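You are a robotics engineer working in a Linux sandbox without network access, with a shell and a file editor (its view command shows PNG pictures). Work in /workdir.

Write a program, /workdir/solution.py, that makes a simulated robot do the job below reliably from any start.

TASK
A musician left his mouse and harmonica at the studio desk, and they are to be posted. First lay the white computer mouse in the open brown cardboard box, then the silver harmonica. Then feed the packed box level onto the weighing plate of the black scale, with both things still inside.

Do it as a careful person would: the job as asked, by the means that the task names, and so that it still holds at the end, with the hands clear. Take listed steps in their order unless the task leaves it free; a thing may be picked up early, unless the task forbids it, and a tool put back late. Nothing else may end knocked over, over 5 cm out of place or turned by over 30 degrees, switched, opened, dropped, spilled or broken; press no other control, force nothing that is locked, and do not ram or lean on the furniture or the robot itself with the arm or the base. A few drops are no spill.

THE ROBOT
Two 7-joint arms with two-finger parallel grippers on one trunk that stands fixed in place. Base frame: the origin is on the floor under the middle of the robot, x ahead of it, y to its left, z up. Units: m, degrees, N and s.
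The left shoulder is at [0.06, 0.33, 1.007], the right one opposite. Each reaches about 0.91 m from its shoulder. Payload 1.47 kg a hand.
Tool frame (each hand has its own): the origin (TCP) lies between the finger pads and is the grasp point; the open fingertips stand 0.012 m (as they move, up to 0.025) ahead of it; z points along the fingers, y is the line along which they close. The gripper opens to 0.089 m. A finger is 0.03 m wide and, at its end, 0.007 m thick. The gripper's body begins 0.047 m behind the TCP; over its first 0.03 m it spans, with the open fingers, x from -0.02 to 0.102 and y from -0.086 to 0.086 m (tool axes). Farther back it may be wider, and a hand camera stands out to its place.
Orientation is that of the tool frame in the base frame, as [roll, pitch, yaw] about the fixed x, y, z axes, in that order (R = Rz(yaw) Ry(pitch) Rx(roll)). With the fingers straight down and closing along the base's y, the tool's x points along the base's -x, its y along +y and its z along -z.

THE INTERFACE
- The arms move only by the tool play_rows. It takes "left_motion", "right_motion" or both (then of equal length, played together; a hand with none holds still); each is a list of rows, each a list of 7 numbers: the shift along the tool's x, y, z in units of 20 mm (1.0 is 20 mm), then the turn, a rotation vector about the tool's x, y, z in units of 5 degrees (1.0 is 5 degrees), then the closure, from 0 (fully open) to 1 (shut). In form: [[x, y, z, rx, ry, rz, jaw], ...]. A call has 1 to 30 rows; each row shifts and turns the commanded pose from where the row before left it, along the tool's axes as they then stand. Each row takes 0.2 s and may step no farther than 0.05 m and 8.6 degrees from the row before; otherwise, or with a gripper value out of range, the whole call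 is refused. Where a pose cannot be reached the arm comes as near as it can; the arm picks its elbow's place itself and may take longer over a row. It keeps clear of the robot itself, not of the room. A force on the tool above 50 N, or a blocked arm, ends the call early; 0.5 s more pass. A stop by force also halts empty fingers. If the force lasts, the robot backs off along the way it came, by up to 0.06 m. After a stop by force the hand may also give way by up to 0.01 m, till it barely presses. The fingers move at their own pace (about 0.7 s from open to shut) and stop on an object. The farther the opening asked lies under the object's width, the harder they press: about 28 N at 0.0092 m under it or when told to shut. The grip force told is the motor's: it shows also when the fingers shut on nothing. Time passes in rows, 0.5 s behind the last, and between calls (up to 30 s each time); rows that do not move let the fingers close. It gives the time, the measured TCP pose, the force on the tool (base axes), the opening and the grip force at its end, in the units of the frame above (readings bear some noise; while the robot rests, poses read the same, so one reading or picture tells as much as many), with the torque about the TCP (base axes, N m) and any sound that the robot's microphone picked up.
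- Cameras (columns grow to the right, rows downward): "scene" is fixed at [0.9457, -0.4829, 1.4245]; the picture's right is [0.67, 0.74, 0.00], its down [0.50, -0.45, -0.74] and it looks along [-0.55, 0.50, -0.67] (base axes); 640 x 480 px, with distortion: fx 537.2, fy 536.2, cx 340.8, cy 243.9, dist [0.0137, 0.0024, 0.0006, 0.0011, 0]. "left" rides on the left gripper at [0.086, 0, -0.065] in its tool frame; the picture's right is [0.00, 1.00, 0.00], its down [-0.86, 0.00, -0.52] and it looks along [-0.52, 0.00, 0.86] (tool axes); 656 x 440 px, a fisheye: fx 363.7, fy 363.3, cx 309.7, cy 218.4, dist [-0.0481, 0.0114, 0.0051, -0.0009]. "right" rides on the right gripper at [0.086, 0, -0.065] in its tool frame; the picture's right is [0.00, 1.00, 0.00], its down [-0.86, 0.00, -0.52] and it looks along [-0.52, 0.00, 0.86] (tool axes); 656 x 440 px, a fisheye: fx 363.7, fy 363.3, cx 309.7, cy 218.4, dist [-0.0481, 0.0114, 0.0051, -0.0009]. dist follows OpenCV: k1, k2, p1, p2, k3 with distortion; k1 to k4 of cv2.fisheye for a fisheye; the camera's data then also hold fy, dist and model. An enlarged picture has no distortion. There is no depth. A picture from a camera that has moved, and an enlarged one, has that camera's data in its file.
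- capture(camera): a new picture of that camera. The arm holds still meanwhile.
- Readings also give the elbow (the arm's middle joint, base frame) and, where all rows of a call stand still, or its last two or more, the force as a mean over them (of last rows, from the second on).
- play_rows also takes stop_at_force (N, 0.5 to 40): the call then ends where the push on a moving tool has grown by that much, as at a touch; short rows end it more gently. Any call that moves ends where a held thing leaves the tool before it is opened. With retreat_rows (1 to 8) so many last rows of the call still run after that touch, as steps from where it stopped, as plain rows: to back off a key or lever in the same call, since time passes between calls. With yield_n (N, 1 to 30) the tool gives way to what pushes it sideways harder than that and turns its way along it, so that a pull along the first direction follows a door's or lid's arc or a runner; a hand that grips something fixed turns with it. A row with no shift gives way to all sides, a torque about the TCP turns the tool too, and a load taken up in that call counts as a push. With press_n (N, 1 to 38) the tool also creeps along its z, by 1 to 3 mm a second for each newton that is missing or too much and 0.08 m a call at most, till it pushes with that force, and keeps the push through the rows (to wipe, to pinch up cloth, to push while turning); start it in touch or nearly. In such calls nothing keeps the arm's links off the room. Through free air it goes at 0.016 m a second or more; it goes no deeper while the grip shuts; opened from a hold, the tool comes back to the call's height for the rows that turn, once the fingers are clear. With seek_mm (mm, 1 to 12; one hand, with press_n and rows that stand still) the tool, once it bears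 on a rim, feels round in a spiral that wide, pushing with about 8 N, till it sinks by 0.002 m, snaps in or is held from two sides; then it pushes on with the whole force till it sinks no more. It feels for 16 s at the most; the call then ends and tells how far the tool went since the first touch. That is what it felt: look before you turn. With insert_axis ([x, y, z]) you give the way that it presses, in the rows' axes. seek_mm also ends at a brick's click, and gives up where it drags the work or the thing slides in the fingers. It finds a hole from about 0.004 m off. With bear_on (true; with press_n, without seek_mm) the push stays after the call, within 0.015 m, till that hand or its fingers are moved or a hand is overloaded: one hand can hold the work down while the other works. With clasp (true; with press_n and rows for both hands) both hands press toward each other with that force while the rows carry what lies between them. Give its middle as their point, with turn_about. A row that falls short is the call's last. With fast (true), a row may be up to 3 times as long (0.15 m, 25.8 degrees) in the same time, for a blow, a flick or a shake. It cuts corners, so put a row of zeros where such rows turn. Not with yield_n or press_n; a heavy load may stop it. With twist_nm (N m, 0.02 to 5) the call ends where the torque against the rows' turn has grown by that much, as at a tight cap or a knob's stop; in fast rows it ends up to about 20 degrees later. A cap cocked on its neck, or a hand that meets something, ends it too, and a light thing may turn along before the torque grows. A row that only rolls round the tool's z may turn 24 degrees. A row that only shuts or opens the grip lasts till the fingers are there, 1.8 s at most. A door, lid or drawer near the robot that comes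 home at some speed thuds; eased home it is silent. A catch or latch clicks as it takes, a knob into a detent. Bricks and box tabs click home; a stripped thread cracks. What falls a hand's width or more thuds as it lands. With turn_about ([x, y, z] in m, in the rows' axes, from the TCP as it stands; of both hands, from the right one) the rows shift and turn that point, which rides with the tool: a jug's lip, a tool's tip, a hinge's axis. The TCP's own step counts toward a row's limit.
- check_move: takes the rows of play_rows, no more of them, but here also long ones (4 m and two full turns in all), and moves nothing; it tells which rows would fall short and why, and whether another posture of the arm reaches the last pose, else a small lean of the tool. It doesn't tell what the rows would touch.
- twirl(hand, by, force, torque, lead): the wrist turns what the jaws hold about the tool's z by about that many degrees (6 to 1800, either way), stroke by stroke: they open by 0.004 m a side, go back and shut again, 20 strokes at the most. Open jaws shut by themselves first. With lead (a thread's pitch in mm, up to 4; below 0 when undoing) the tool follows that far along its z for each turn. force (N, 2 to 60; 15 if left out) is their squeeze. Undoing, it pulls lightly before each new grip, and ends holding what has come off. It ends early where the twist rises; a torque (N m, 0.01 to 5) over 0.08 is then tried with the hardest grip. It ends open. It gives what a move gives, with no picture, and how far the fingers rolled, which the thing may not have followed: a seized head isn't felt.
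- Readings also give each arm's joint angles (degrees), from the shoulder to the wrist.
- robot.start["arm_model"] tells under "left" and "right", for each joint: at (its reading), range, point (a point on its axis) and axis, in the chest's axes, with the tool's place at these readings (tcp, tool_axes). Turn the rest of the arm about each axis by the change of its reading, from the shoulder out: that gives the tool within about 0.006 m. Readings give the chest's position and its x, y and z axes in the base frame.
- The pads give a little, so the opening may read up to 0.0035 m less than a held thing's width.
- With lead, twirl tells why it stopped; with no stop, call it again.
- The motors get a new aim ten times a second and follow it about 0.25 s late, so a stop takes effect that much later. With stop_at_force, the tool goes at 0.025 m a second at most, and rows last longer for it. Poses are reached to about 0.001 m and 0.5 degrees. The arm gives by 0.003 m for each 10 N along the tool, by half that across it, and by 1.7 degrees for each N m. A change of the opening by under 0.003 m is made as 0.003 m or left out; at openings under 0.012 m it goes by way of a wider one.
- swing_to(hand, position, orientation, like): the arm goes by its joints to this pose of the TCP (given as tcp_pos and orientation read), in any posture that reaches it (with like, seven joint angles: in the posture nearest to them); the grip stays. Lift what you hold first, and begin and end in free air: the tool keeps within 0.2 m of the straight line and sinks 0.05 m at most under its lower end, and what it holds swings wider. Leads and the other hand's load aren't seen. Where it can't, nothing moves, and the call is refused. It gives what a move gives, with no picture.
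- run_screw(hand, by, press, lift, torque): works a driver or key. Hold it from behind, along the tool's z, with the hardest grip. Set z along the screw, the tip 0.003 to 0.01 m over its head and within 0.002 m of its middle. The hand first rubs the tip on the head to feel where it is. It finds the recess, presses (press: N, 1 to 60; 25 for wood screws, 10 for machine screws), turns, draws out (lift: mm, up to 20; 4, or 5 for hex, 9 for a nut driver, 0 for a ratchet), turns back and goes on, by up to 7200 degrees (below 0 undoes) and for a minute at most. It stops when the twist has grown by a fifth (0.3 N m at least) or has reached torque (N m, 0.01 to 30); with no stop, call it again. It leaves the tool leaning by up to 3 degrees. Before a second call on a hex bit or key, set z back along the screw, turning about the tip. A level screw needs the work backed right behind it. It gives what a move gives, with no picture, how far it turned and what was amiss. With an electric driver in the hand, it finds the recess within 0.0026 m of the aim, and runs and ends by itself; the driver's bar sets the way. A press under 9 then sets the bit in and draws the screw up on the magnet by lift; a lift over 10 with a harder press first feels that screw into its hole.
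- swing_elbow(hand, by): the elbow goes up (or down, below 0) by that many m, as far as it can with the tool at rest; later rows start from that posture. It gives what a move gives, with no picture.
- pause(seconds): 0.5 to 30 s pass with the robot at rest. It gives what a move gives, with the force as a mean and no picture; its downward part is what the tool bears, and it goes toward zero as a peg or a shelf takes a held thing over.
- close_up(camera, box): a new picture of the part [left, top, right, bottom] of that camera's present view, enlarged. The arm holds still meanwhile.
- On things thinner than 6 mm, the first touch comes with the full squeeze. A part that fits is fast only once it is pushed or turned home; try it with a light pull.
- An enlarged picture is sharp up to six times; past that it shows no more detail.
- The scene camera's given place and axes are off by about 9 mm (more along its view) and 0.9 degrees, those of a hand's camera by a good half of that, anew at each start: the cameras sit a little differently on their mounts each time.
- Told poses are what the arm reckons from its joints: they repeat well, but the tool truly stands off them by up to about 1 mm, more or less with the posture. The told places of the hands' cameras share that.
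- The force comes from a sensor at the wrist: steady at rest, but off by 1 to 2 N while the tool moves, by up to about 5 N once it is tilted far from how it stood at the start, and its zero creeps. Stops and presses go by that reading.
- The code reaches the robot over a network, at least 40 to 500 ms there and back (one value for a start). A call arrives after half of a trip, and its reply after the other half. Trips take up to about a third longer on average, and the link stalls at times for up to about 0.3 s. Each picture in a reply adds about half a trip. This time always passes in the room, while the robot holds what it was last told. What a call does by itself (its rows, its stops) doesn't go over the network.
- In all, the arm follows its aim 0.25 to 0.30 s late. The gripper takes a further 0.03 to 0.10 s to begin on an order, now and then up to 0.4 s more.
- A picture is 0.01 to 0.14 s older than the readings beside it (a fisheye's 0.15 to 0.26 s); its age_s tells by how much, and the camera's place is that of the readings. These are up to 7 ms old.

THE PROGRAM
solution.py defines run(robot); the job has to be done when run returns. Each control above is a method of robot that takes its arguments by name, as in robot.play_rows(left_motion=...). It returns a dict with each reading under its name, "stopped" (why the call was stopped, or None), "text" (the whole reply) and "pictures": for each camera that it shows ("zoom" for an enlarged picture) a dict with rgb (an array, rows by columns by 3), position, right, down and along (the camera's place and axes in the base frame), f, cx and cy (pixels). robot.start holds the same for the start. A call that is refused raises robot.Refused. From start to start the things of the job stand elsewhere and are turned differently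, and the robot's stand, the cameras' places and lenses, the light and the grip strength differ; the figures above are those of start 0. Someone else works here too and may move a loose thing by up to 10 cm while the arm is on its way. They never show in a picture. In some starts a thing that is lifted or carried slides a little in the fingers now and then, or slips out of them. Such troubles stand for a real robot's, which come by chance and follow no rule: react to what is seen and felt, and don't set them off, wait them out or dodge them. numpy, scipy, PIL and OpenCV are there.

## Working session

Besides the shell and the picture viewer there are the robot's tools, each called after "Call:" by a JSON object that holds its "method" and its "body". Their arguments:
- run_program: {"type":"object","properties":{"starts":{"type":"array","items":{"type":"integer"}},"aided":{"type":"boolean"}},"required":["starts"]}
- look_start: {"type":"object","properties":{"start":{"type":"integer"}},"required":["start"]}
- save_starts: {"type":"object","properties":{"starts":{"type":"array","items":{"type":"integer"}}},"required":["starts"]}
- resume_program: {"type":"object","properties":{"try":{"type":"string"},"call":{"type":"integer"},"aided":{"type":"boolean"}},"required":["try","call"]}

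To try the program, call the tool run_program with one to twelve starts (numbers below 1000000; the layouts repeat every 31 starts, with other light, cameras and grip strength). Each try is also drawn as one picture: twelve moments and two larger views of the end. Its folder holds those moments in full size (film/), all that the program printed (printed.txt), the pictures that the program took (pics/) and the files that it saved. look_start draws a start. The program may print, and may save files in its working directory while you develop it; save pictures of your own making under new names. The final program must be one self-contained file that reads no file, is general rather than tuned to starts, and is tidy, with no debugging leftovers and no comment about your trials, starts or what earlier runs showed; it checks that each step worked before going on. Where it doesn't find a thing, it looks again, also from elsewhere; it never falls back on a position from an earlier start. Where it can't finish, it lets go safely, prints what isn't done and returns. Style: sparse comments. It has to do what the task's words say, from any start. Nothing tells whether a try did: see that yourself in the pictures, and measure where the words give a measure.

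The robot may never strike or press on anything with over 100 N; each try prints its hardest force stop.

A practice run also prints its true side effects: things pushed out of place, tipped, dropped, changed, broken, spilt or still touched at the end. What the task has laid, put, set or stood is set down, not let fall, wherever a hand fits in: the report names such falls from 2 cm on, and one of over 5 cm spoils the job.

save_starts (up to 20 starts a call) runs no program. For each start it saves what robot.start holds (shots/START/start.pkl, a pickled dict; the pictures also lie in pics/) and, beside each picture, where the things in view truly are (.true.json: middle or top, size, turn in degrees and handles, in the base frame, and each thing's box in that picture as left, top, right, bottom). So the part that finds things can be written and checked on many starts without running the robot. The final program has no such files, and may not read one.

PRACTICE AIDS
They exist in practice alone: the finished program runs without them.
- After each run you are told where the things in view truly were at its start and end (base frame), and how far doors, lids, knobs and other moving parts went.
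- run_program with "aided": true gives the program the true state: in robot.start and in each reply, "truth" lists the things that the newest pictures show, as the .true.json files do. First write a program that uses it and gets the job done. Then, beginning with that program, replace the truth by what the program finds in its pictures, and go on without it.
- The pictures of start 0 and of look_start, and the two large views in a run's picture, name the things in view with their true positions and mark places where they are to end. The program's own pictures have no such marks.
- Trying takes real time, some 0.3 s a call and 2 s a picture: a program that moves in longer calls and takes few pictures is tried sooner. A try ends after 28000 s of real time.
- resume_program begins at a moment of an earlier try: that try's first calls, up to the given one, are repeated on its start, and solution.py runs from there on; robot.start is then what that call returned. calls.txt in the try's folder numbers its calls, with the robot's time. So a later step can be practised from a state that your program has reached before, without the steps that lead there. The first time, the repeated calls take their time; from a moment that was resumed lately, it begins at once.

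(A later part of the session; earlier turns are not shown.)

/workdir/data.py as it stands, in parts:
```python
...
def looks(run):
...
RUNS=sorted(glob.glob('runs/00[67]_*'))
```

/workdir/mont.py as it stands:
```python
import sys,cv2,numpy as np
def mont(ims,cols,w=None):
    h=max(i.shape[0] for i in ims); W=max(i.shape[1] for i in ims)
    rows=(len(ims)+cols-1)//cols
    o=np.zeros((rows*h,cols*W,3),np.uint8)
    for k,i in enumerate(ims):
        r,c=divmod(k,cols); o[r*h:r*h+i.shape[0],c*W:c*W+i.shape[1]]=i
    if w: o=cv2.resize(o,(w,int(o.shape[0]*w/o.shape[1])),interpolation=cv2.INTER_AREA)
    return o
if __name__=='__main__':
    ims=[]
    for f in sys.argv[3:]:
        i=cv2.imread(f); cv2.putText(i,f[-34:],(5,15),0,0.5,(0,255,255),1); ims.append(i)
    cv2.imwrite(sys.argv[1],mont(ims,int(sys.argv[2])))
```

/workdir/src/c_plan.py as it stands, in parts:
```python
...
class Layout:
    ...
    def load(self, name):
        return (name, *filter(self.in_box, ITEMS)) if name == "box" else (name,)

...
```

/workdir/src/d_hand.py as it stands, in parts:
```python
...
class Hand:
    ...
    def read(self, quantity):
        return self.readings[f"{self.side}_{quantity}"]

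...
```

```bash
cd /workdir && cat src/e_job.py src/y_log.py
```

```text
# ---------------------------------------------------------------- the job

STEPS = {"mouse": "lay the mouse in the box", "harmonica": "lay the harmonica in the box",
         "box": "set the packed box on the scale"}
# Places to look from: the hand, its distance from the desk's back, its y and its z.
LOOKOUTS = [("left", 0.33, 0.18, 1.12), ("right", 0.33, -0.17, 1.12)]
MORE_LOOKOUTS = [("right", 0.22, -0.05, 1.05), ("left", 0.22, 0.12, 1.05),
                 ("right", 0.3, -0.36, 1.08), ("left", 0.3, 0.36, 1.08)]


class Job:
    def __init__(self, robot):
        readings = dict(robot.start)
        self.robot = robot
        self.hands = {side: Hand(robot, side, readings) for side in HANDS}
        self.layout = Layout()
        self.finder = Finder(self.layout)
        self.fallen = set()
        self.doubted = set()

    # ------------------------------------------------------------ looking

    def other(self, hand):
        return self.hands["left" if hand.side == "right" else "right"]

    def park(self, hand, work_y, facing=None):
        """Bring a hand out of the way of work at this y, facing a point if one is given."""
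        sign = SIDE[hand.side]
        place = np.array([0.32, sign * np.clip(sign * work_y + 0.34, 0.32, 0.6), 1.1])
        pose = pose_at(place, bearing(hand.side, place) - 150 * sign)
        hand.travel(pose if facing is None else viewpoint(hand.side, place, facing),
                    self.layout.back)

    def look_from(self, side, distance, y, z):
        hand, back = self.hands[side], self.layout.back
        hand.travel(unwound(side, pose_at((max(back - distance, 0.3), y, z), 180)), back)
        if hand.opening < FULL_OPEN:
            hand.grip(FULL_OPEN)
        return hand.look()

    def size_up_room(self):
        """Draw both hands back, and find the back of the desk from there."""
        views = []
        for hand in self.hands.values():
            hand.rise(1.1)
            home = pose_at((0.33, 0.22 * SIDE[hand.side], 1.12), hand.pose[3])
            # Tipped back, the camera has a light ground behind the fingertips that locate it.
            hand.move(compose(home, pose_at((0, 0, 0), 0, (0, -15))), slack=0.05)
            hand.look()
            hand.move(home, slack=0.05)
            views += [hand.look(), hand.view_of_start()]
        back, length = find_back(views)
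        if length < 0.03:
            raise Setback("cannot see how far the desk is free")
        self.layout.back = back

    def survey(self):
        """Find all things afresh, looking from more places while one is in doubt."""
        layout, finder = self.layout, self.finder
        if layout.back is None:
            self.size_up_room()
        inner_first = sorted(LOOKOUTS, key=lambda at: SIDE[at[0]] * self.hands[at[0]].pose[1])
        views = [self.look_from(*lookout) for lookout in inner_first]
        merits = dict.fromkeys(("box", "scale", *ITEMS), 0.0)

        def look_for(names, views):
            for name in names:
                sighting = finder.search_desk(name, views)
                if finder.merit(name, sighting) > max(merits[name], PLAUSIBLE[name]):
                    merits[name], layout.things[name] = finder.merit(name, sighting), sighting.pose

        look_for(("box", "scale"), views)
        back, length = find_back(views)
        layout.back = back if length > 0.06 and abs(back - layout.back) < 0.04 else layout.back
        bases = {name: layout.things[name] for name in ("box", "scale") if merits[name]}
        layout.clutter = find_clutter(views, layout.back, bases)
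        look_for(ITEMS, views)
        for side, *place in MORE_LOOKOUTS:
            unsure = [name for name in merits if merits[name] < CONVINCING[name]]
            if unsure:
                self.park(self.other(self.hands[side]), place[1])
                look_for(unsure, [self.look_from(side, *place)])
        missing = [name for name in merits if not merits[name]]
        if missing:
            raise Setback("cannot see the " + " or the ".join(missing))

    def confirm(self, name, hand):
        """The thing's pose as seen from close above; it has to be about where it was."""
        before, sighting = self.layout.things[name], self.finder.search_near(name, [hand.look()])
        if sighting.quality < PLAUSIBLE[name]:
            self.finder.decoys[name].append(before)
            raise Setback(f"the {name} is not where it was")
        self.layout.things[name] = sighting.pose
        if gap(sighting.pose, before) > 0.025 or abs(wrap(sighting.pose[3] - before[3], 180)) > 25:
            raise Setback(f"the {name} has moved")
        sighting.pose[3] = before[3] + wrap(sighting.pose[3] - before[3], 180)
        return sighting.pose

    def seems_gone(self, name, view):
        """A last glance from very close, where little shows; it is heeded once in a row."""
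        if name in self.doubted:
            self.doubted.remove(name)
            return False
        pose = self.layout.things[name]
        fits = [refine(model, view, pose) for model in self.finder.models(name)]
        if all(fit.score < (PLAUSIBLE[name] - 0.08) * fit.seen or gap(fit.pose, pose) > 0.016
               for fit in fits):
            self.doubted.add(name)
        return name in self.doubted

    def load_points(self, name, hold):
        return to_world(compose(self.hands[hold.side].pose, inverse(hold.grip)), BODY_POINTS[name])

    def second_view(self, name, hold, target):
        """The idle hand's view of a place, without the working hand and its load."""
        hand = self.hands[hold.side]
        self.park(self.other(hand), hand.pose[1], facing=target[:3])
        parts = [*finger_parts(hand.opening), PALM, BACK_BLOCK, CAMERA_MOUNT]
        return self.other(hand).look().hiding(
            [self.load_points(name, hold), *(to_world(hand.pose, part) for part in parts)])

    def follow_box(self, name, hold):
        """Look for the box under a held thing; the result is how far it has moved."""
        before = self.layout.things["box"]
        views = [self.hands[hold.side].look().hiding([self.load_points(name, hold)])]
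        sighting = self.finder.search_near("box", views)
        if sighting.quality < PLAUSIBLE["box"] or gap(sighting.pose, before) > 0.015:
            sighting = self.finder.search_near("box", views + [self.second_view(name, hold, before)])
        if sighting.quality < PLAUSIBLE["box"]:
            raise Setback("the box is not where it was")
        sighting.pose[3] = before[3] + wrap(sighting.pose[3] - before[3], 180)
        self.layout.move_box(sighting.pose)
        return gap(sighting.pose, before) + abs(sighting.pose[3] - before[3]) / 600

    def follow_scale(self, hold):
        """Look for the scale under the held box; only a clear change of place counts."""
        before = self.layout.things["scale"]
        view = self.second_view("box", hold, before)
        sighting = self.finder.search_near("scale", [view])
        if (gap(sighting.pose, before) < 0.025
                or sighting.quality < max(refine("scale", view, before).quality + 0.2, 0.6)):
            return 0.0
        self.layout.things["scale"] = sighting.pose
        return gap(sighting.pose, before)

    # ------------------------------------------------------------ handling

    def close_in(self, name, hand, grasp, opening):
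        """Bring the hand to hover over a grasp, and look at the thing again from there."""
        high, hover = approach(hand.side, grasp)[:2]
        hand.travel(high, self.layout.back)
        hand.grip(opening)
        hand.move(hover, slack=0.01)
        return self.confirm(name, hand)

    def take(self, name, hold):
        hand = self.hands[hold.side]
        planned = unwound(hand.side, compose(self.layout.things[name], hold.grip))
        grasp = compose(self.close_in(name, hand, planned, OPENING[name]), hold.grip)
        grasp[3] = planned[3] + wrap(grasp[3] - planned[3])
        if room(to_world(grasp, HAND_POINTS[name]), self.layout.blocks(name)) < 0:
            raise Setback(f"there is no room for the fingers at the {name}")
        self.finder.handled.add(name)
        hand.move(shifted(grasp, (0, 0, 0.05)), slack=0.01)
        if hand.feel(grasp) and hand.pose[2] > grasp[2] + 0.005:
            raise Setback(f"the fingers met something on the way to the {name}")
        if self.seems_gone(name, hand.look()):
            raise Setback(f"the {name} does not seem to be between the fingers")
        hand.grip(SQUEEZE[name])
        if not hand.holds(name):
            hand.grip(OPENING[name])
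            raise Setback(f"the fingers missed the {name}")
        self.fallen.add(name)

    def deliver(self, name, hold):
        hand, layout = self.hands[hold.side], self.layout
        base = "scale" if name == "box" else "box"
        for _ in range(4):
            plan = layout.plan_delivery(name, hold, hand.pose, layout.goals(name))
            if plan is None:
                break
            goal = relative(layout.things[base], plan.end)
            hand.carry(name, *plan.route)
            if (self.follow_scale(hold) if name == "box" else self.follow_box(name, hold)) > 0.012:
                continue
            end = compose(layout.things[base], goal)
            hand.carry(name, pose_at((*end[:2], plan.route[-1][2]), end[3], end[4:]))
            hand.lower(name, end)
            if hand.pose[2] > end[2] + 0.02:
                break
            if name == "box" or not self.seems_gone(
                    "box", hand.look().hiding([self.load_points(name, hold)])):
                self.fallen.discard(name)
                return self.release(name, hold)
        raise Setback(f"there is no way to set the {name} down at the {base}")

    def release(self, name, hold):
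        """Note where the thing now lies, and open the fingers."""
        hand, layout = self.hands[hold.side], self.layout
        pose = layout.resting(name, compose(hand.pose, inverse(hold.grip)))
        if name == "box":
            layout.move_box(pose)
        layout.things[name] = pose
        hand.grip(OPENING[name])

    def put_back(self, name, hold):
        """Set a held thing down on a free place near where it came from."""
        hand, layout = self.hands[hold.side], self.layout
        spots = [layout.resting(name, spot) for spot in layout.spots_around(name)[:8]]
        plan = layout.plan_delivery(name, hold, hand.pose, spots)
        with suppress(Setback, self.robot.Refused):
            if plan:
                hand.carry(name, *plan.route)
        with suppress(Setback):
            pose = hand.pose
            hand.lower(name, shifted(pose, (0, 0, DESK + hold.grip[2] - pose[2])), creep=0.04)

    def transfer(self, name, plan):
        hold, hand, sign = plan.hold, self.hands[plan.hold.side], SIDE[plan.hold.side]
        self.park(self.other(hand), min(plan.route[0][1], plan.end[1], key=lambda y: sign * y))
        self.take(name, hold)
        try:
            self.deliver(name, hold)
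        except (Setback, self.robot.Refused):
            if hand.holds(name):
                self.put_back(name, hold)
            self.release(name, hold)
            raise

    def drag(self, name):
        """Slide a hemmed-in thing into the open with the fingertips on its top."""
        plan = self.layout.plan_drag(name)
        if plan is None:
            raise Setback(f"there is no way to get at the {name}")
        side, touch, shift = plan
        hand, before = self.hands[side], self.layout.things[name]
        self.park(self.other(hand), touch[1])
        touch = shifted(touch, self.close_in(name, hand, touch, 0.04)[:3] - before[:3])
        self.finder.handled.add(name)
        hand.grip(0.0)
        hand.move(shifted(touch, (0, 0, 0.03)), slack=0.01)
        if not hand.feel(shifted(touch, (0, 0, -0.008)), creep=0.02, force=3.0):
            raise Setback(f"the fingers missed the {name}")
        hand.wipe(shift)
        self.layout.things[name] = shifted(self.layout.things[name], shift)

    # ------------------------------------------------------------ deciding

    def left_to_do(self):
        todo = [name for name in ITEMS if not self.layout.in_box(name)]
        return todo + ["box"] if todo or not self.layout.box_on_plate() else []

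    def next_step(self):
        """Take the next step; the result tells whether there was one."""
        todo = self.left_to_do()
        for name in STEPS:
            fell_into_place = name in self.fallen and name not in todo
            self.fallen.discard(name)
            plan = self.layout.plan_transfer(name) if fell_into_place or name in todo else None
            if plan:
                self.transfer(name, plan)
            elif name not in todo:
                continue
            elif name in ITEMS:
                self.drag(name)
            else:
                raise Setback("there is no room to carry the box")
            return True
        return False

    def work(self):
        """Do the job; the result lists the steps that are not done."""
        for _ in range(16):
            try:
                for hand in self.hands.values():
                    hand.rise()
                self.survey()
                if not self.next_step():
                    return []
            except (Setback, self.robot.Refused) as trouble:
                print(f"Looking again: {trouble}.")
        for hand in self.hands.values():
            with suppress(Setback, self.robot.Refused):
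                hand.rise()
        return self.left_to_do()


def run(robot):
    undone = Job(robot).work()
    print("Not done: " + "; ".join(STEPS[name] for name in undone) if undone else "Done.")


import pickle, time
NM={'mouse':('computer mouse',90),'harmonica':('harmonica',0),'box':('mailing box',0),'scale':('kitchen scale',90)}
class Spy:
    def __init__(s,r):
        s.r=r;s.start=r.start;s.Refused=r.Refused;s.T={};s.note(r.start);s.n=0
    def note(s,a):
        tr=a.get('truth') or []
        if isinstance(tr,dict): tr=tr.get('things',[])
        s.fresh=set()
        for t in tr:
            k=t['name']+('_top' if 'top' in t else '');s.T[k]=t;s.fresh.add(k)
        return a
    def __getattr__(s,k):
        return lambda **kw: s.note(getattr(s.r,k)(**kw))
SPY=[None]
def tp(n):
    t=SPY[0].T[NM[n][0]];return pose_at((*t['centre'][:2],t['foot_top_z'][0]),t['yaw']+NM[n][1])
_view_of=Hand.view_of
def view_of(self,picture,pose):
    v=_view_of(self,picture,pose);s=SPY[0];f=sys._getframe(2);tags=[]
    while f and len(tags)<4: tags.append(f.f_code.co_name);f=f.f_back
    p={k:x for k,x in picture.items() if k!='rgb'};p['png']=cv2.imencode('.png',np.asarray(picture['rgb']))[1]
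    pickle.dump(dict(pic=p,side=self.side,pose=pose,width=self.read('gripper_width'),truth=dict(s.T),fresh=set(s.fresh),tags=tags,mount=self.mount,t=self.readings['time_s']),open('look%03d.pkl'%s.n,'wb'));s.n+=1
    return v
Hand.view_of=view_of
_play=Hand.play
def play(self,poses,**o):
    r=_play(self,poses,**o);p=self.pose
    open('moves.txt','a').write('%.1f %s %s n%d -> %s miss %s w%.4f F%s J%s %s\n'%(self.readings['time_s'],self.side[0],sys._getframe(2).f_code.co_name,len(poses)-1,np.round(p,3).tolist(),np.round((p-poses[-1])*[1e3,1e3,1e3,1,1,1],1).tolist(),self.read('gripper_width'),self.read('ft_force'),np.round(self.read('joint angles')).tolist(),r or ''))
    return r
Hand.play=play
import sys
def log(*a): open('moves.txt','a').write('# '+' '.join(map(str,a))+'\n')
_search=Finder.search
def search(self,name,views,area):
    r=_search(self,name,views,area);e=''
    if NM[name][0] in SPY[0].T:
        t=tp(name);e='ERR %s %.0f'%(np.round((r.pose-t)[:3]*1e3).astype(int).tolist(),wrap(r.pose[3]-t[3],180))
    log('search',name,sys._getframe(2).f_code.co_name,'look',SPY[0].n-1,np.round(r.pose,3).tolist(),'q%.2f seen%.2f'%(r.quality,r.seen),e);return r
Finder.search=search
_run=run
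def run(robot):
    SPY[0]=Spy(robot);t=time.process_time();_run(SPY[0]);print('cpu %.0f looks %d'%(time.process_time()-t,SPY[0].n))
```

```bash
cd /workdir && ls runs | tail; ls runs/009_start3; cut -c1-210 runs/009_start3/moves.txt; cat data.py
```

```text
007_start23
007_start26
007_start28
007_start29
008_start28
008_start4
009_start3
009_start5
009_start6
009_start7
calls.txt
film
film.png
look000.pkl
look001.pkl
look002.pkl
look003.pkl
look004.pkl
look005.pkl
look006.pkl
look007.pkl
look008.pkl
look009.pkl
look010.pkl
look011.pkl
look012.pkl
look013.pkl
look014.pkl
look015.pkl
look016.pkl
look017.pkl
look018.pkl
look019.pkl
look020.pkl
look021.pkl
look022.pkl
look023.pkl
look024.pkl
look025.pkl
look026.pkl
moves.txt
pics
printed.txt
solution.py
1.8 l rise n4 -> [0.454, 0.088, 1.099, -180.0, -0.0, 0.0] miss [0.0, 0.3, -0.6, 0.1, -0.0, -0.0] w0.0889 F[0.0, -0.1, -0.1] J[27.0, -3.0, 4.0, 98.0, 0.0, 84.0, -149.0] 
3.7 l size_up_room n5 -> [0.33, 0.22, 1.12, -180.1, 0.026, 14.9] miss [-0.5, -0.2, 0.1, -0.1, 0.0, -0.1] w0.0889 F[0.3, 0.4, -0.5] J[23.0, -23.0, -4.0, 112.0, 4.0, 104.0, -160.0] 
5.8 l size_up_room n2 -> [0.33, 0.22, 1.12, -180.0, -0.0, -0.1] miss [0.4, 0.2, 0.2, 0.0, -0.0, -0.1] w0.0889 F[-0.3, 0.1, -0.1] J[23.0, -35.0, -0.0, 123.0, -0.0, 92.0, -158.0] 
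8.0 r rise n2 -> [0.412, -0.209, 1.101, 180.0, 0.0, -0.0] miss [-0.1, -0.2, 0.6, 0.0, 0.0, 0.0] w0.0889 F[-0.2, -0.1, 0.0] J[80.0, -32.0, -44.0, 114.0, -22.0, 90.0, -140.0] 
9.5 r size_up_room n3 -> [0.33, -0.22, 1.119, 179.974, 0.202, 14.9] miss [-0.1, 0.1, -0.6, -0.0, 0.2, -0.1] w0.0889 F[0.0, 1.1, 0.0] J[78.0, -35.0, -41.0, 112.0, -12.0, 106.0, -138.0] 
11.7 r size_up_room n2 -> [0.33, -0.22, 1.12, 179.8, -0.3, 0.101] miss [-0.2, 0.5, 0.3, -0.2, -0.3, 0.1] w0.0889 F[-0.2, 0.0, 0.3] J[75.0, -44.0, -31.0, 121.0, -21.0, 98.0, -131.0] 
14.5 r travel n5 -> [0.437, -0.17, 1.12, 180.4, -0.001, 0.1] miss [0.6, 0.2, 0.2, 0.4, -0.0, 0.1] w0.0889 F[-0.5, 0.5, -0.5] J[83.0, -21.0, -48.0, 104.0, -15.0, 90.0, -143.0] 
18.1 l travel n5 -> [0.436, 0.18, 1.119, -180.0, 0.1, 0.1] miss [0.5, 0.1, -1.0, -0.0, 0.1, 0.1] w0.0889 F[-0.1, -0.3, 0.1] J[23.0, -13.0, -1.0, 106.0, -0.0, 88.0, -158.0] 
# search box look_for look 9 [0.498, -0.031, 0.76, 90.738, 0.0, 0.0] q0.94 seen1.00 ERR [-2, -1, 0] 1
# search scale look_for look 9 [0.501, -0.3, 0.76, 0.742, 0.0, 0.0] q0.90 seen1.00 ERR [1, 0, 0] 1
# search mouse look_for look 9 [0.515, 0.224, 0.76, 11.75, 0.0, 0.0] q0.95 seen1.00 ERR [0, -1, -3] -0
# search harmonica look_for look 9 [0.594, -0.167, 0.76, 18.66, 0.0, 0.0] q0.94 seen1.00 ERR [1, 0, 0] 2
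29.3 r travel n8 -> [0.319, -0.343, 1.099, 147.0, 0.084, -0.054] miss [-1.3, 0.3, -0.8, -0.1, 0.1, -0.1] w0.0889 F[-0.5, 0.6, 0.1] J[56.0, -56.0, -31.0, 129.0, -26.0, 101.0, -115.0] 
36.5 l travel n27 -> [0.511, 0.223, 0.98, 11.69, 2.274, -11.477] miss [-1.5, -0.8, -0.2, -0.1, -0.2, 0.3] w0.0889 F[-0.5, -0.4, 0.5] J[2.0, -9.0, 13.0, 128.0, -4.0, 51.0, 29.0] 
37.8 l close_in n1 -> [0.511, 0.222, 0.98, 11.69, 2.274, -11.477] miss [-0.2, -0.3, 0.0, -0.0, 0.0, 0.0] w0.0781 F[-0.3, -0.4, 0.6] J[2.0, -9.0, 13.0, 128.0, -4.0, 51.0, 29.0] 
39.4 l close_in n3 -> [0.512, 0.224, 0.882, 11.7, 2.454, -11.849] miss [-0.4, 0.2, 0.7, -0.1, 0.0, -0.1] w0.0781 F[-0.5, -0.1, 0.7] J[2.0, -1.0, 13.0, 136.0, -9.0, 34.0, 34.0] 
# search mouse confirm look 10 [0.512, 0.224, 0.76, 11.437, 0.0, 0.0] q0.96 seen1.00 ERR [-3, -1, -3] -1
41.6 l take n2 -> [0.509, 0.223, 0.84, 11.6, 2.453, -11.951] miss [-0.1, 0.0, -0.7, 0.2, 0.1, -0.2] w0.0781 F[-0.2, -0.3, 0.5] J[2.0, 4.0, 13.0, 139.0, -14.0, 27.0, 38.0] 
45.4 l take n14 -> [0.509, 0.223, 0.792, 11.61, 2.391, -11.147] miss [0.0, 0.4, 0.7, 0.2, 0.0, 0.6] w0.0781 F[-0.6, -0.5, 0.3] J[3.0, 12.0, 10.0, 139.0, -20.0, 20.0, 43.0] 
47.7 l take n1 -> [0.509, 0.223, 0.792, 11.61, 2.391, -11.147] miss [-0.1, -0.1, 0.1, -0.0, 0.0, 0.0] w0.0583 F[-0.3, -0.5, 0.4] J[3.0, 12.0, 10.0, 139.0, -20.0, 20.0, 43.0] 
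51.7 l carry n15 -> [0.495, -0.003, 0.843, 0.578, -0.072, -12.401] miss [0.2, 0.1, -0.7, -0.2, -0.2, -0.4] w0.0583 F[-0.3, -0.3, -0.4] J[20.0, 19.0, 20.0, 118.0, -24.0, 36.0, 58.0] 
# search box follow_box look 12 [0.499, -0.032, 0.76, 90.424, 0.0, 0.0] q0.76 seen0.56 ERR [-1, -2, 0] 0
53.8 l carry n1 -> [0.495, -0.004, 0.844, 0.511, 0.205, -11.999] miss [-0.5, 0.1, -0.2, 0.1, 0.1, 0.0] w0.0583 F[-0.3, -0.2, -0.3] J[20.0, 20.0, 20.0, 117.0, -24.0, 37.0, 58.0] 
59.1 l lower n23 -> [0.496, -0.004, 0.792, 0.511, 0.205, -11.999] miss [-0.2, -0.3, 5.9, 0.1, 0.1, 0.0] w0.0583 F[-0.2, -0.5, 0.5] J[21.0, 26.0, 18.0, 118.0, -31.0, 31.0, 63.0] stopped in row 22 (left hand): th
61.2 l release n1 -> [0.495, -0.004, 0.792, 0.511, 0.205, -11.999] miss [-0.2, 0.1, 0.0, -0.0, 0.0, 0.0] w0.0778 F[-0.3, -0.3, 0.1] J[21.0, 26.0, 18.0, 118.0, -30.0, 31.0, 63.0] 
63.5 l rise n6 -> [0.496, -0.004, 0.98, 0.321, 0.264, -11.899] miss [0.6, 0.2, 0.2, -0.2, 0.1, 0.1] w0.0778 F[-0.8, -0.6, 0.4] J[17.0, 9.0, 25.0, 108.0, -14.0, 56.0, 49.0] 
69.5 l travel n25 -> [0.436, 0.18, 1.12, -180.1, -0.001, -0.3] miss [-0.2, 0.4, 0.1, -0.1, -0.0, -0.3] w0.0778 F[-0.1, 0.1, -0.1] J[14.0, -14.0, 6.0, 106.0, 1.0, 87.0, -160.0] 
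70.9 l look_from n1 -> [0.436, 0.18, 1.12, -180.0, -0.0, -0.3] miss [0.0, 0.0, -0.1, 0.1, 0.0, -0.0] w0.0886 F[0.0, 0.1, 0.0] J[14.0, -14.0, 6.0, 106.0, 1.0, 87.0, -160.0] 
74.4 r travel n8 -> [0.436, -0.169, 1.12, 180.1, -0.0, 0.1] miss [0.1, 0.8, 0.0, 0.1, -0.0, 0.1] w0.0889 F[-0.5, 0.4, 0.1] J[85.0, -22.0, -49.0, 104.0, -16.0, 90.0, -142.0] 
# search box search_desk look 15 [0.498, -0.031, 0.76, 91.029, 0.0, 0.0] q0.96 seen1.00 ERR [-2, -1, 0] 1
# search scale search_desk look 15 [0.501, -0.3, 0.76, 0.88, 0.0, 0.0] q0.90 seen1.00 ERR [1, 0, 0] 1
# search mouse search_desk look 15 [0.501, -0.003, 0.763, 3.571, 0.0, 0.0] q0.99 seen1.00 ERR [0, 1, 0] 3
# search harmonica search_desk look 15 [0.594, -0.166, 0.76, 18.497, 0.0, 0.0] q0.94 seen1.00 ERR [1, 1, 0] 1
79.4 l travel n7 -> [0.32, 0.32, 1.1, -152.2, -0.051, 0.312] miss [0.0, 0.1, 0.1, 0.0, -0.1, 0.3] w0.0886 F[0.1, -0.3, -0.2] J[4.0, -42.0, -1.0, 130.0, -1.0, 92.0, -149.0] 
85.0 r travel n23 -> [0.616, -0.159, 0.98, 18.3, -0.126, 0.38] miss [-0.3, -0.6, 0.5, -0.2, -0.1, 0.4] w0.0889 F[-0.7, 0.6, 0.1] J[60.0, 34.0, -58.0, 85.0, 29.0, 78.0, -19.0] 
86.6 r close_in n1 -> [0.616, -0.16, 0.981, 18.3, -0.094, 0.285] miss [-0.2, -0.3, 0.2, 0.0, 0.0, -0.1] w0.0425 F[-0.4, 0.5, 0.0] J[60.0, 34.0, -58.0, 85.0, 29.0, 78.0, -19.0] 
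88.1 r close_in n3 -> [0.618, -0.159, 0.879, 18.3, 0.031, -0.411] miss [1.2, -0.6, 0.5, -0.2, 0.0, -0.4] w0.0425 F[-0.4, 0.2, -0.1] J[60.0, 39.0, -55.0, 95.0, 35.0, 64.0, -23.0] 
# search harmonica confirm look 16 [0.594, -0.168, 0.76, 17.454, 0.0, 0.0] q0.68 seen1.00 ERR [1, -1, 0] 0
90.3 r take n2 -> [0.617, -0.161, 0.839, 17.9, -0.061, 0.19] miss [-0.5, 0.2, 0.1, 0.4, -0.1, 0.2] w0.0425 F[-0.2, 0.4, 0.1] J[58.0, 42.0, -52.0, 97.0, 37.0, 60.0, -24.0] 
94.0 r take n14 -> [0.616, -0.16, 0.788, 17.4, 0.316, -0.006] miss [-1.3, 0.9, -1.0, -0.1, 0.3, -0.0] w0.0425 F[-0.5, 0.4, -0.3] J[57.0, 46.0, -49.0, 98.0, 42.0, 55.0, -26.0] 
96.4 r take n1 -> [0.616, -0.16, 0.788, 17.4, 0.316, -0.006] miss [0.1, 0.0, 0.2, 0.0, 0.0, 0.0] w0.0252 F[-0.5, 0.6, -0.2] J[57.0, 46.0, -49.0, 98.0, 42.0, 55.0, -26.0] 
99.7 r carry n11 -> [0.524, -0.074, 0.841, 1.1, -0.3, -0.006] miss [0.5, 0.3, -0.5, 0.1, -0.3, -0.0] w0.0252 F[-0.7, 0.7, -0.6] J[82.0, 36.0, -60.0, 111.0, 38.0, 56.0, 3.0] 
# search box follow_box look 18 [0.5, -0.032, 0.76, 90.618, 0.0, 0.0] q0.82 seen0.58 ERR [0, -2, 0] 1
102.0 r carry n1 -> [0.525, -0.076, 0.842, 0.6, 0.104, -0.399] miss [0.1, -0.2, -0.2, -0.0, 0.1, -0.4] w0.0248 F[-0.3, 0.2, -0.6] J[82.0, 36.0, -60.0, 111.0, 38.0, 56.0, 3.0] 
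107.1 r lower n23 -> [0.525, -0.075, 0.791, 0.6, -0.003, 0.3] miss [0.3, 0.1, 7.1, -0.0, -0.0, 0.3] w0.0248 F[-0.7, 0.3, 0.5] J[77.0, 40.0, -54.0, 111.0, 42.0, 51.0, 0.0] stopped in row 21 (right hand): the for
109.3 r release n1 -> [0.525, -0.075, 0.791, 0.6, -0.003, 0.3] miss [0.0, 0.1, 0.0, -0.0, 0.0, 0.0] w0.0421 F[-0.2, 0.5, 0.0] J[77.0, 40.0, -54.0, 111.0, 42.0, 51.0, 0.0] 
111.4 r rise n6 -> [0.524, -0.076, 0.98, 0.6, -0.003, 0.3] miss [-1.0, -0.6, -0.1, -0.0, 0.0, 0.0] w0.0421 F[-0.8, 1.1, -0.3] J[87.0, 25.0, -70.0, 100.0, 25.0, 73.0, 11.0] 
117.4 r travel n25 -> [0.438, -0.169, 1.12, 179.7, 0.1, -0.001] miss [0.5, 0.6, 0.4, -0.3, 0.1, -0.0] w0.0421 F[-0.8, 0.7, 0.2] J[102.0, -32.0, -58.0, 103.0, -26.0, 94.0, -133.0] 
118.9 r look_from n1 -> [0.439, -0.169, 1.12, 179.7, 0.1, -0.001] miss [0.1, 0.0, -0.1, 0.0, 0.0, 0.0] w0.0886 F[-0.7, 0.7, 0.2] J[102.0, -32.0, -58.0, 103.0, -26.0, 94.0, -133.0] 
122.0 l travel n7 -> [0.438, 0.179, 1.12, -180.1, -0.1, 0.1] miss [0.2, -0.8, 0.0, -0.1, -0.1, 0.1] w0.0886 F[-0.1, 0.1, 0.0] J[15.0, -13.0, 6.0, 106.0, 1.0, 88.0, -160.0] 
# search box search_desk look 21 [0.497, -0.031, 0.76, 89.489, 0.0, 0.0] q0.96 seen1.00 ERR [-3, -1, 0] -1
# search scale search_desk look 21 [0.502, -0.3, 0.76, 0.747, 0.0, 0.0] q0.90 seen1.00 ERR [2, 0, 0] 1
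# search mouse search_desk look 21 [0.501, -0.003, 0.763, 3.089, 0.0, 0.0] q0.99 seen1.00 ERR [0, 1, 0] 2
# search harmonica search_desk look 21 [0.501, -0.075, 0.763, -1.128, 0.0, 0.0] q0.90 seen1.00 ERR [0, 0, 0] -2
127.6 l travel n7 -> [0.319, 0.321, 1.1, -152.2, -0.13, -0.182] miss [-0.9, 0.8, -0.2, 0.0, -0.1, -0.2] w0.0886 F[-0.3, -0.2, 0.1] J[4.0, -42.0, -2.0, 131.0, -1.0, 91.0, -149.0] 
136.6 r travel n36 -> [0.423, -0.055, 0.981, -90.3, 0.002, 0.3] miss [-0.1, -0.3, 0.7, 0.2, 0.0, 0.3] w0.0886 F[-1.0, 0.3, 0.3] J[66.0, -3.0, -28.0, 118.0, -2.0, 65.0, 129.0] 
138.4 r close_in n1 -> [0.423, -0.055, 0.981, -90.6, 0.102, 0.199] miss [0.0, 0.0, 0.2, -0.3, 0.1, -0.1] w0.0245 F[-0.9, 0.1, 0.1] J[66.0, -3.0, -28.0, 118.0, -2.0, 65.0, 129.0] 
140.0 r close_in n3 -> [0.424, -0.055, 0.884, -90.6, -0.102, -0.199] miss [0.5, -0.2, 0.0, -0.1, -0.1, -0.2] w0.0245 F[-0.1, 0.3, 0.3] J[64.0, 4.0, -27.0, 128.0, 2.0, 49.0, 126.0] 
# search box confirm look 22 [0.499, -0.03, 0.76, 90.5, 0.0, 0.0] q0.96 seen0.81 ERR [-1, 0, 0] 0
142.3 r take n2 -> [0.426, -0.054, 0.844, -89.5, 0.002, -0.2] miss [-0.1, 0.9, 0.6, 0.0, 0.0, -0.2] w0.0245 F[-0.5, 0.2, 0.0] J[69.0, 9.0, -32.0, 129.0, 7.0, 43.0, 121.0] 
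146.2 r take n14 -> [0.425, -0.056, 0.793, -89.5, 0.198, 0.202] miss [-0.6, -0.9, -0.5, 0.0, 0.2, 0.2] w0.0245 F[-0.5, 0.6, -0.2] J[66.0, 16.0, -29.0, 131.0, 14.0, 36.0, 116.0] 
148.5 r take n1 -> [0.425, -0.056, 0.793, -89.5, 0.299, 0.103] miss [0.0, -0.1, 0.0, -0.0, 0.1, -0.1] w0.0029 F[-0.6, 0.5, -0.2] J[66.0, 16.0, -29.0, 131.0, 14.0, 35.0, 116.0] 
152.8 r carry n17 -> [0.447, -0.324, 0.834, -89.001, -0.403, 0.193] miss [0.7, 0.4, 1.0, 0.3, -0.4, 0.2] w0.0029 F[-0.7, 0.5, -2.2] J[47.0, -4.0, -46.0, 144.0, -5.0, 39.0, 94.0] 
161.8 l travel n35 -> [0.32, 0.321, 1.1, 106.522, -23.749, -7.143] miss [-0.4, 1.1, -0.3, 0.2, 0.2, -0.1] w0.0886 F[-0.6, -0.5, 0.2] J[-70.0, -53.0, 25.0, 132.0, 42.0, 111.0, 61.0] 
# search scale follow_scale look 24 [0.494, -0.289, 0.76, -2.114, 0.0, 0.0] q0.79 seen0.67 ERR [-7, 16, 0] -0
163.8 r carry n1 -> [0.446, -0.325, 0.833, -89.5, 0.099, 0.101] miss [-0.1, 0.1, -0.9, -0.2, 0.1, 0.1] w0.0029 F[-0.6, 0.2, -1.9] J[47.0, -4.0, -46.0, 145.0, -4.0, 38.0, 94.0] 
167.1 r lower n16 -> [0.447, -0.325, 0.814, -88.9, 0.008, -0.4] miss [0.8, -0.3, 10.3, 0.4, 0.0, -0.4] w0.0029 F[-0.5, 0.3, -1.8] J[47.0, 0.0, -46.0, 146.0, 0.0, 34.0, 90.0] stopped in row 12 (right hand): the 
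168.6 r release n1 -> [0.447, -0.325, 0.814, -88.9, 0.008, -0.4] miss [0.2, 0.1, 0.1, 0.0, 0.0, 0.0] w0.0241 F[-0.7, 0.2, -0.3] J[47.0, 0.0, -46.0, 146.0, 0.0, 34.0, 90.0] 
170.7 r rise n6 -> [0.447, -0.326, 0.98, -89.0, 0.003, -0.2] miss [-0.2, -0.5, -0.4, -0.1, -0.0, 0.2] w0.0241 F[-0.9, 0.1, -0.1] J[43.0, -21.0, -38.0, 131.0, -14.0, 66.0, 102.0] 
180.3 l travel n38 -> [0.436, 0.18, 1.12, -180.2, -0.0, 0.0] miss [-0.0, 0.1, -0.2, -0.2, -0.0, 0.0] w0.0886 F[-0.2, 0.0, 0.1] J[-4.0, -15.0, 22.0, 106.0, 5.0, 88.0, -164.0] 
190.1 r travel n36 -> [0.436, -0.17, 1.12, 180.1, 0.2, -0.1] miss [0.2, 0.3, -0.5, 0.1, 0.2, -0.1] w0.0241 F[-0.7, 0.2, -0.1] J[115.0, -44.0, -58.0, 102.0, -38.0, 102.0, -123.0] 
192.0 r look_from n1 -> [0.436, -0.17, 1.12, 180.0, 0.2, -0.1] miss [0.1, 0.0, 0.1, -0.1, -0.0, -0.0] w0.0889 F[-0.7, 0.2, -0.3] J[115.0, -44.0, -58.0, 102.0, -38.0, 102.0, -123.0] 
# search box search_desk look 26 [0.523, -0.299, 0.778, 91.682, 0.0, 0.0] q0.90 seen1.00 ERR [2, -1, 0] 1
# search scale search_desk look 26 [0.502, -0.305, 0.76, -1.098, 0.0, 0.0] q0.89 seen0.50 ERR [1, 0, 0] 1
# search mouse search_desk look 26 [0.533, -0.273, 0.781, -358.711, 0.0, 0.0] q0.99 seen1.00 ERR [4, -1, 0] 0
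# search harmonica search_desk look 26 [0.525, -0.354, 0.781, -361.169, 0.0, 0.0] q0.82 seen1.00 ERR [-3, -9, 0] -1
import pickle,glob,time,sys
exec(open('t1.py').read().split("if __name__")[0]+open('src/c_plan.py').read())
from mont import mont
def looks(run):
    out=[]
    for f in sorted(glob.glob(run+'/look*.pkl')):
        d=pickle.load(open(f,'rb'));d['pic']['rgb']=cv2.imdecode(d['pic'].pop('png'),1);d['f']=f;out.append(d)
    import os
    if os.path.exists(run+'/mounts.pkl'): M=pickle.load(open(run+'/mounts.pkl','rb'))
    else:
        M={}
        for h in HANDS:
            ds=[d for d in out if d['side']==h and d['width']>.087][:4];p=dict(ds[0]['pic']);p['rgb']=np.max([x['pic']['rgb'] for x in ds],0)
            M[h]=mount_offset(p,ds[0]['pose'])
        pickle.dump(M,open(run+'/mounts.pkl','wb'))
    for d in out: d['mount']=M[d['side']]
    return out
def view(d,mount=None):
    m=d['mount'] if mount is None else mount
    return View(d['pic'],0. if m is None else axes(d['pose'])@m).hiding([to_world(d['pose'],p) for p in finger_parts(d['width'])])
def draw(d,v,poses,col=(0,255,0),im=None):
    im=d['pic']['rgb'][...,::-1].copy() if im is None else im
    for n,p in poses.items():
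        L,W,H,R=SIZE[n]
        for q in v.pixels(to_world(p,outline(L,W,R,40,MODELS[n][2])[0])): cv2.circle(im,tuple(np.int32(np.rint(q))),1,col,-1)
    return im
RUNS=sorted(glob.glob('runs/00[67]_*'))
```

```bash
cd /workdir && python3 -c "
exec(open('data.py').read())
L=looks('runs/009_start3')
for d in L[19:]:
    print(d['f'][-7:],d['t'],d['tags'][:3],{k:(np.round(v['centre'],4).tolist(),v['yaw']) for k,v in d['truth'].items() if k in('kitchen scale','mailing box')}, 'kitchen scale' in d['fresh'])
mont([L[i]['pic']['rgb'][...,::-1] for i in (22,23,24,26)],'v/a.png',2) if 0 else None
"; cat mont.py; cat runs/009_start3/printed.txt; sed -n 1,200p runs/009_start3/calls.txt | tail -32 | cut -c1-150; ls runs/009_start3/film
```

```text
019.pkl 107.1 ['deliver', 'transfer', 'next_step'] {'mailing box': ([0.5, -0.03, 0.78], -90.0), 'kitchen scale': ([0.5, -0.3, 0.769], -90.0)} True
020.pkl 118.9 ['look_from', 'survey', 'work'] {'mailing box': ([0.5, -0.03, 0.78], -90.0), 'kitchen scale': ([0.5, -0.3, 0.769], -90.0)} True
021.pkl 122.0 ['look_from', 'survey', 'work'] {'mailing box': ([0.5, -0.03, 0.78], -90.0), 'kitchen scale': ([0.5, -0.3, 0.769], -90.0)} True
022.pkl 140.0 ['confirm', 'close_in', 'take'] {'mailing box': ([0.5, -0.03, 0.78], -90.0), 'kitchen scale': ([0.5, -0.3, 0.769], -90.0)} True
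023.pkl 146.2 ['take', 'transfer', 'next_step'] {'mailing box': ([0.5, -0.03, 0.78], -90.0), 'kitchen scale': ([0.5, -0.3, 0.769], -90.0)} True
024.pkl 161.8 ['second_view', 'follow_scale', 'deliver'] {'mailing box': ([0.52, -0.297, 0.818], -89.0), 'kitchen scale': ([0.501, -0.305, 0.769], -92.0)} True
025.pkl 180.3 ['look_from', 'survey', 'work'] {'mailing box': ([0.521, -0.298, 0.798], -89.0), 'kitchen scale': ([0.501, -0.305, 0.769], -92.0)} True
026.pkl 192.0 ['look_from', 'survey', 'work'] {'mailing box': ([0.521, -0.298, 0.798], -89.0), 'kitchen scale': ([0.501, -0.305, 0.769], -92.0)} True
import sys,cv2,numpy as np
def mont(ims,cols,w=None):
    h=max(i.shape[0] for i in ims); W=max(i.shape[1] for i in ims)
    rows=(len(ims)+cols-1)//cols
    o=np.zeros((rows*h,cols*W,3),np.uint8)
    for k,i in enumerate(ims):
        r,c=divmod(k,cols); o[r*h:r*h+i.shape[0],c*W:c*W+i.shape[1]]=i
    if w: o=cv2.resize(o,(w,int(o.shape[0]*w/o.shape[1])),interpolation=cv2.INTER_AREA)
    return o
if __name__=='__main__':
    ims=[]
    for f in sys.argv[3:]:
        i=cv2.imread(f); cv2.putText(i,f[-34:],(5,15),0,0.5,(0,255,255),1); ims.append(i)
    cv2.imwrite(sys.argv[1],mont(ims,int(sys.argv[2])))
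Done.
cpu 21 looks 27
50 109.3 s play_rows
51 111.4 s play_rows
52 117.4 s play_rows
53 118.9 s play_rows
54 119.4 s capture
55 122.0 s play_rows
56 122.4 s capture
57 127.6 s play_rows
58 132.1 s play_rows
59 136.6 s play_rows
60 138.4 s play_rows
61 140.0 s play_rows
62 140.3 s capture
63 142.3 s play_rows
64 146.2 s play_rows
65 146.7 s capture
66 148.5 s play_rows
67 152.8 s play_rows
68 157.5 s play_rows
69 161.8 s play_rows
70 162.2 s capture
71 163.8 s play_rows
72 167.1 s play_rows
73 168.6 s play_rows
74 170.7 s play_rows
75 175.5 s play_rows
76 180.3 s play_rows
77 180.7 s capture
78 185.5 s play_rows
79 190.1 s play_rows
80 192.0 s play_rows
81 192.4 s capture
00_0s.png
01_12s.png
02_36s.png
03_48s.png
04_59s.png
05_75s.png
06_96s.png
07_107s.png
08_128s.png
09_146s.png
10_180s.png
11_193s.png
```

View /workdir/runs/009_start3/film.png

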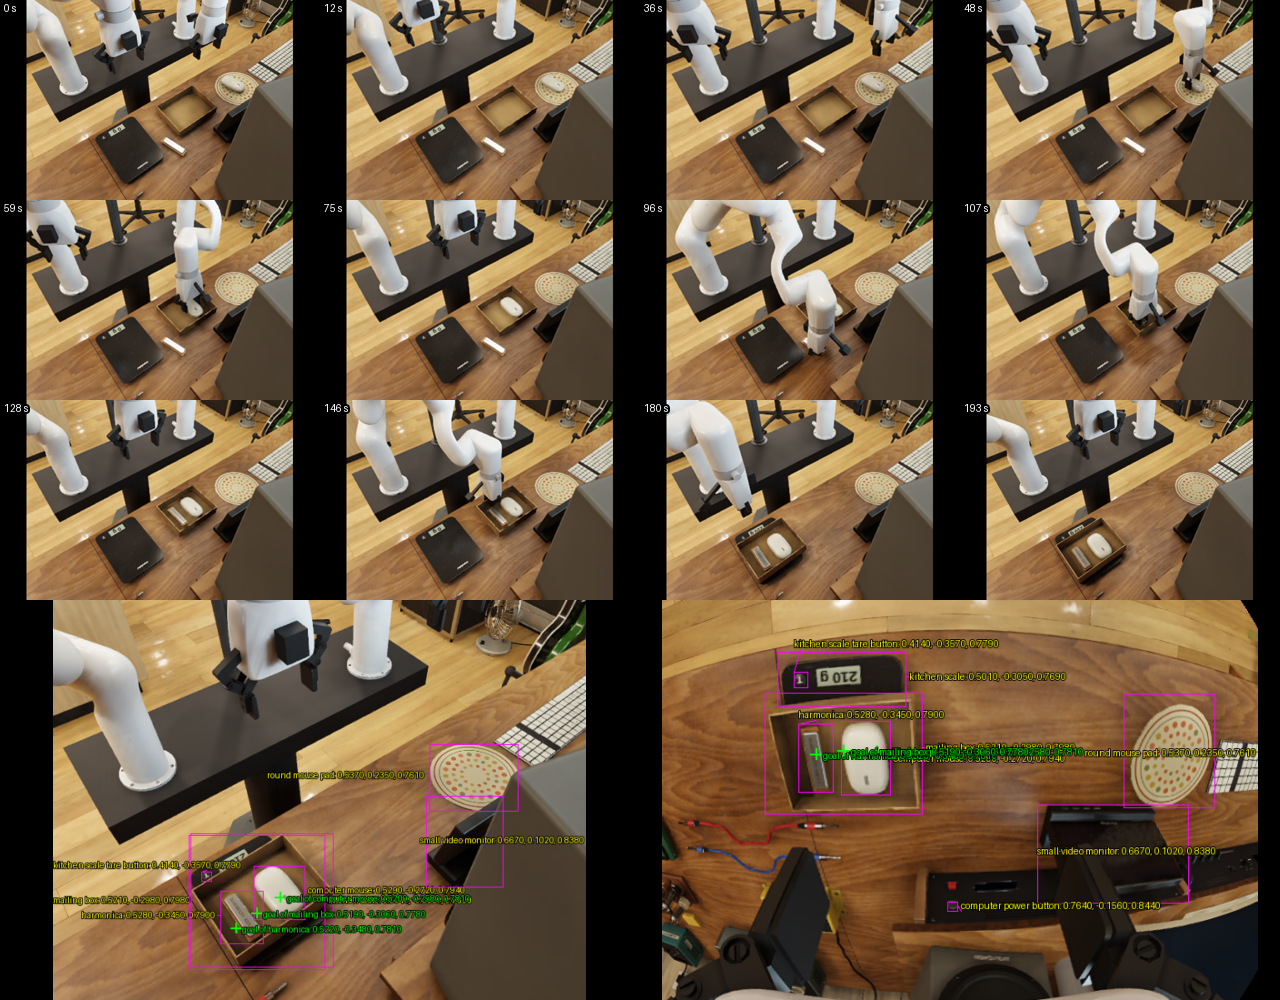

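```bash
cd /workdir && python3 -c "
exec(open('data.py').read())
import glob
for r in sorted(glob.glob('runs/009_*'))+RUNS:
  for f in sorted(glob.glob(r+'/look*.pkl')):
    d=pickle.load(open(f,'rb'))
    if 'follow_scale' in d['tags']:
        t=d['truth']['mailing box'];print(r,f[-7:],{k:v for k,v in t.items() if k not in('name','box','size','handles')})
L=looks('runs/009_start3')
cv2.imwrite('v/a.png',mont([cv2.resize(L[24]['pic']['rgb'][120:320,180:480,::-1],None,fx=3,fy=3,interpolation=cv2.INTER_CUBIC),L[23]['pic']['rgb'][...,::-1]],2))
"
```

```text
runs/009_start3 024.pkl {'centre': [0.52, -0.297, 0.818], 'yaw': -89.0, 'tilt': 1, 'foot_top_z': [0.797, 0.84]}
runs/009_start5 024.pkl {'centre': [0.514, -0.297, 0.819], 'yaw': -91.0, 'tilt': 0, 'foot_top_z': [0.798, 0.839]}
runs/009_start6 024.pkl {'centre': [0.566, -0.298, 0.82], 'yaw': -90.0, 'tilt': 1, 'foot_top_z': [0.799, 0.842]}
runs/009_start7 024.pkl {'centre': [0.514, -0.304, 0.821], 'yaw': 89.0, 'tilt': 1, 'foot_top_z': [0.799, 0.842]}
```

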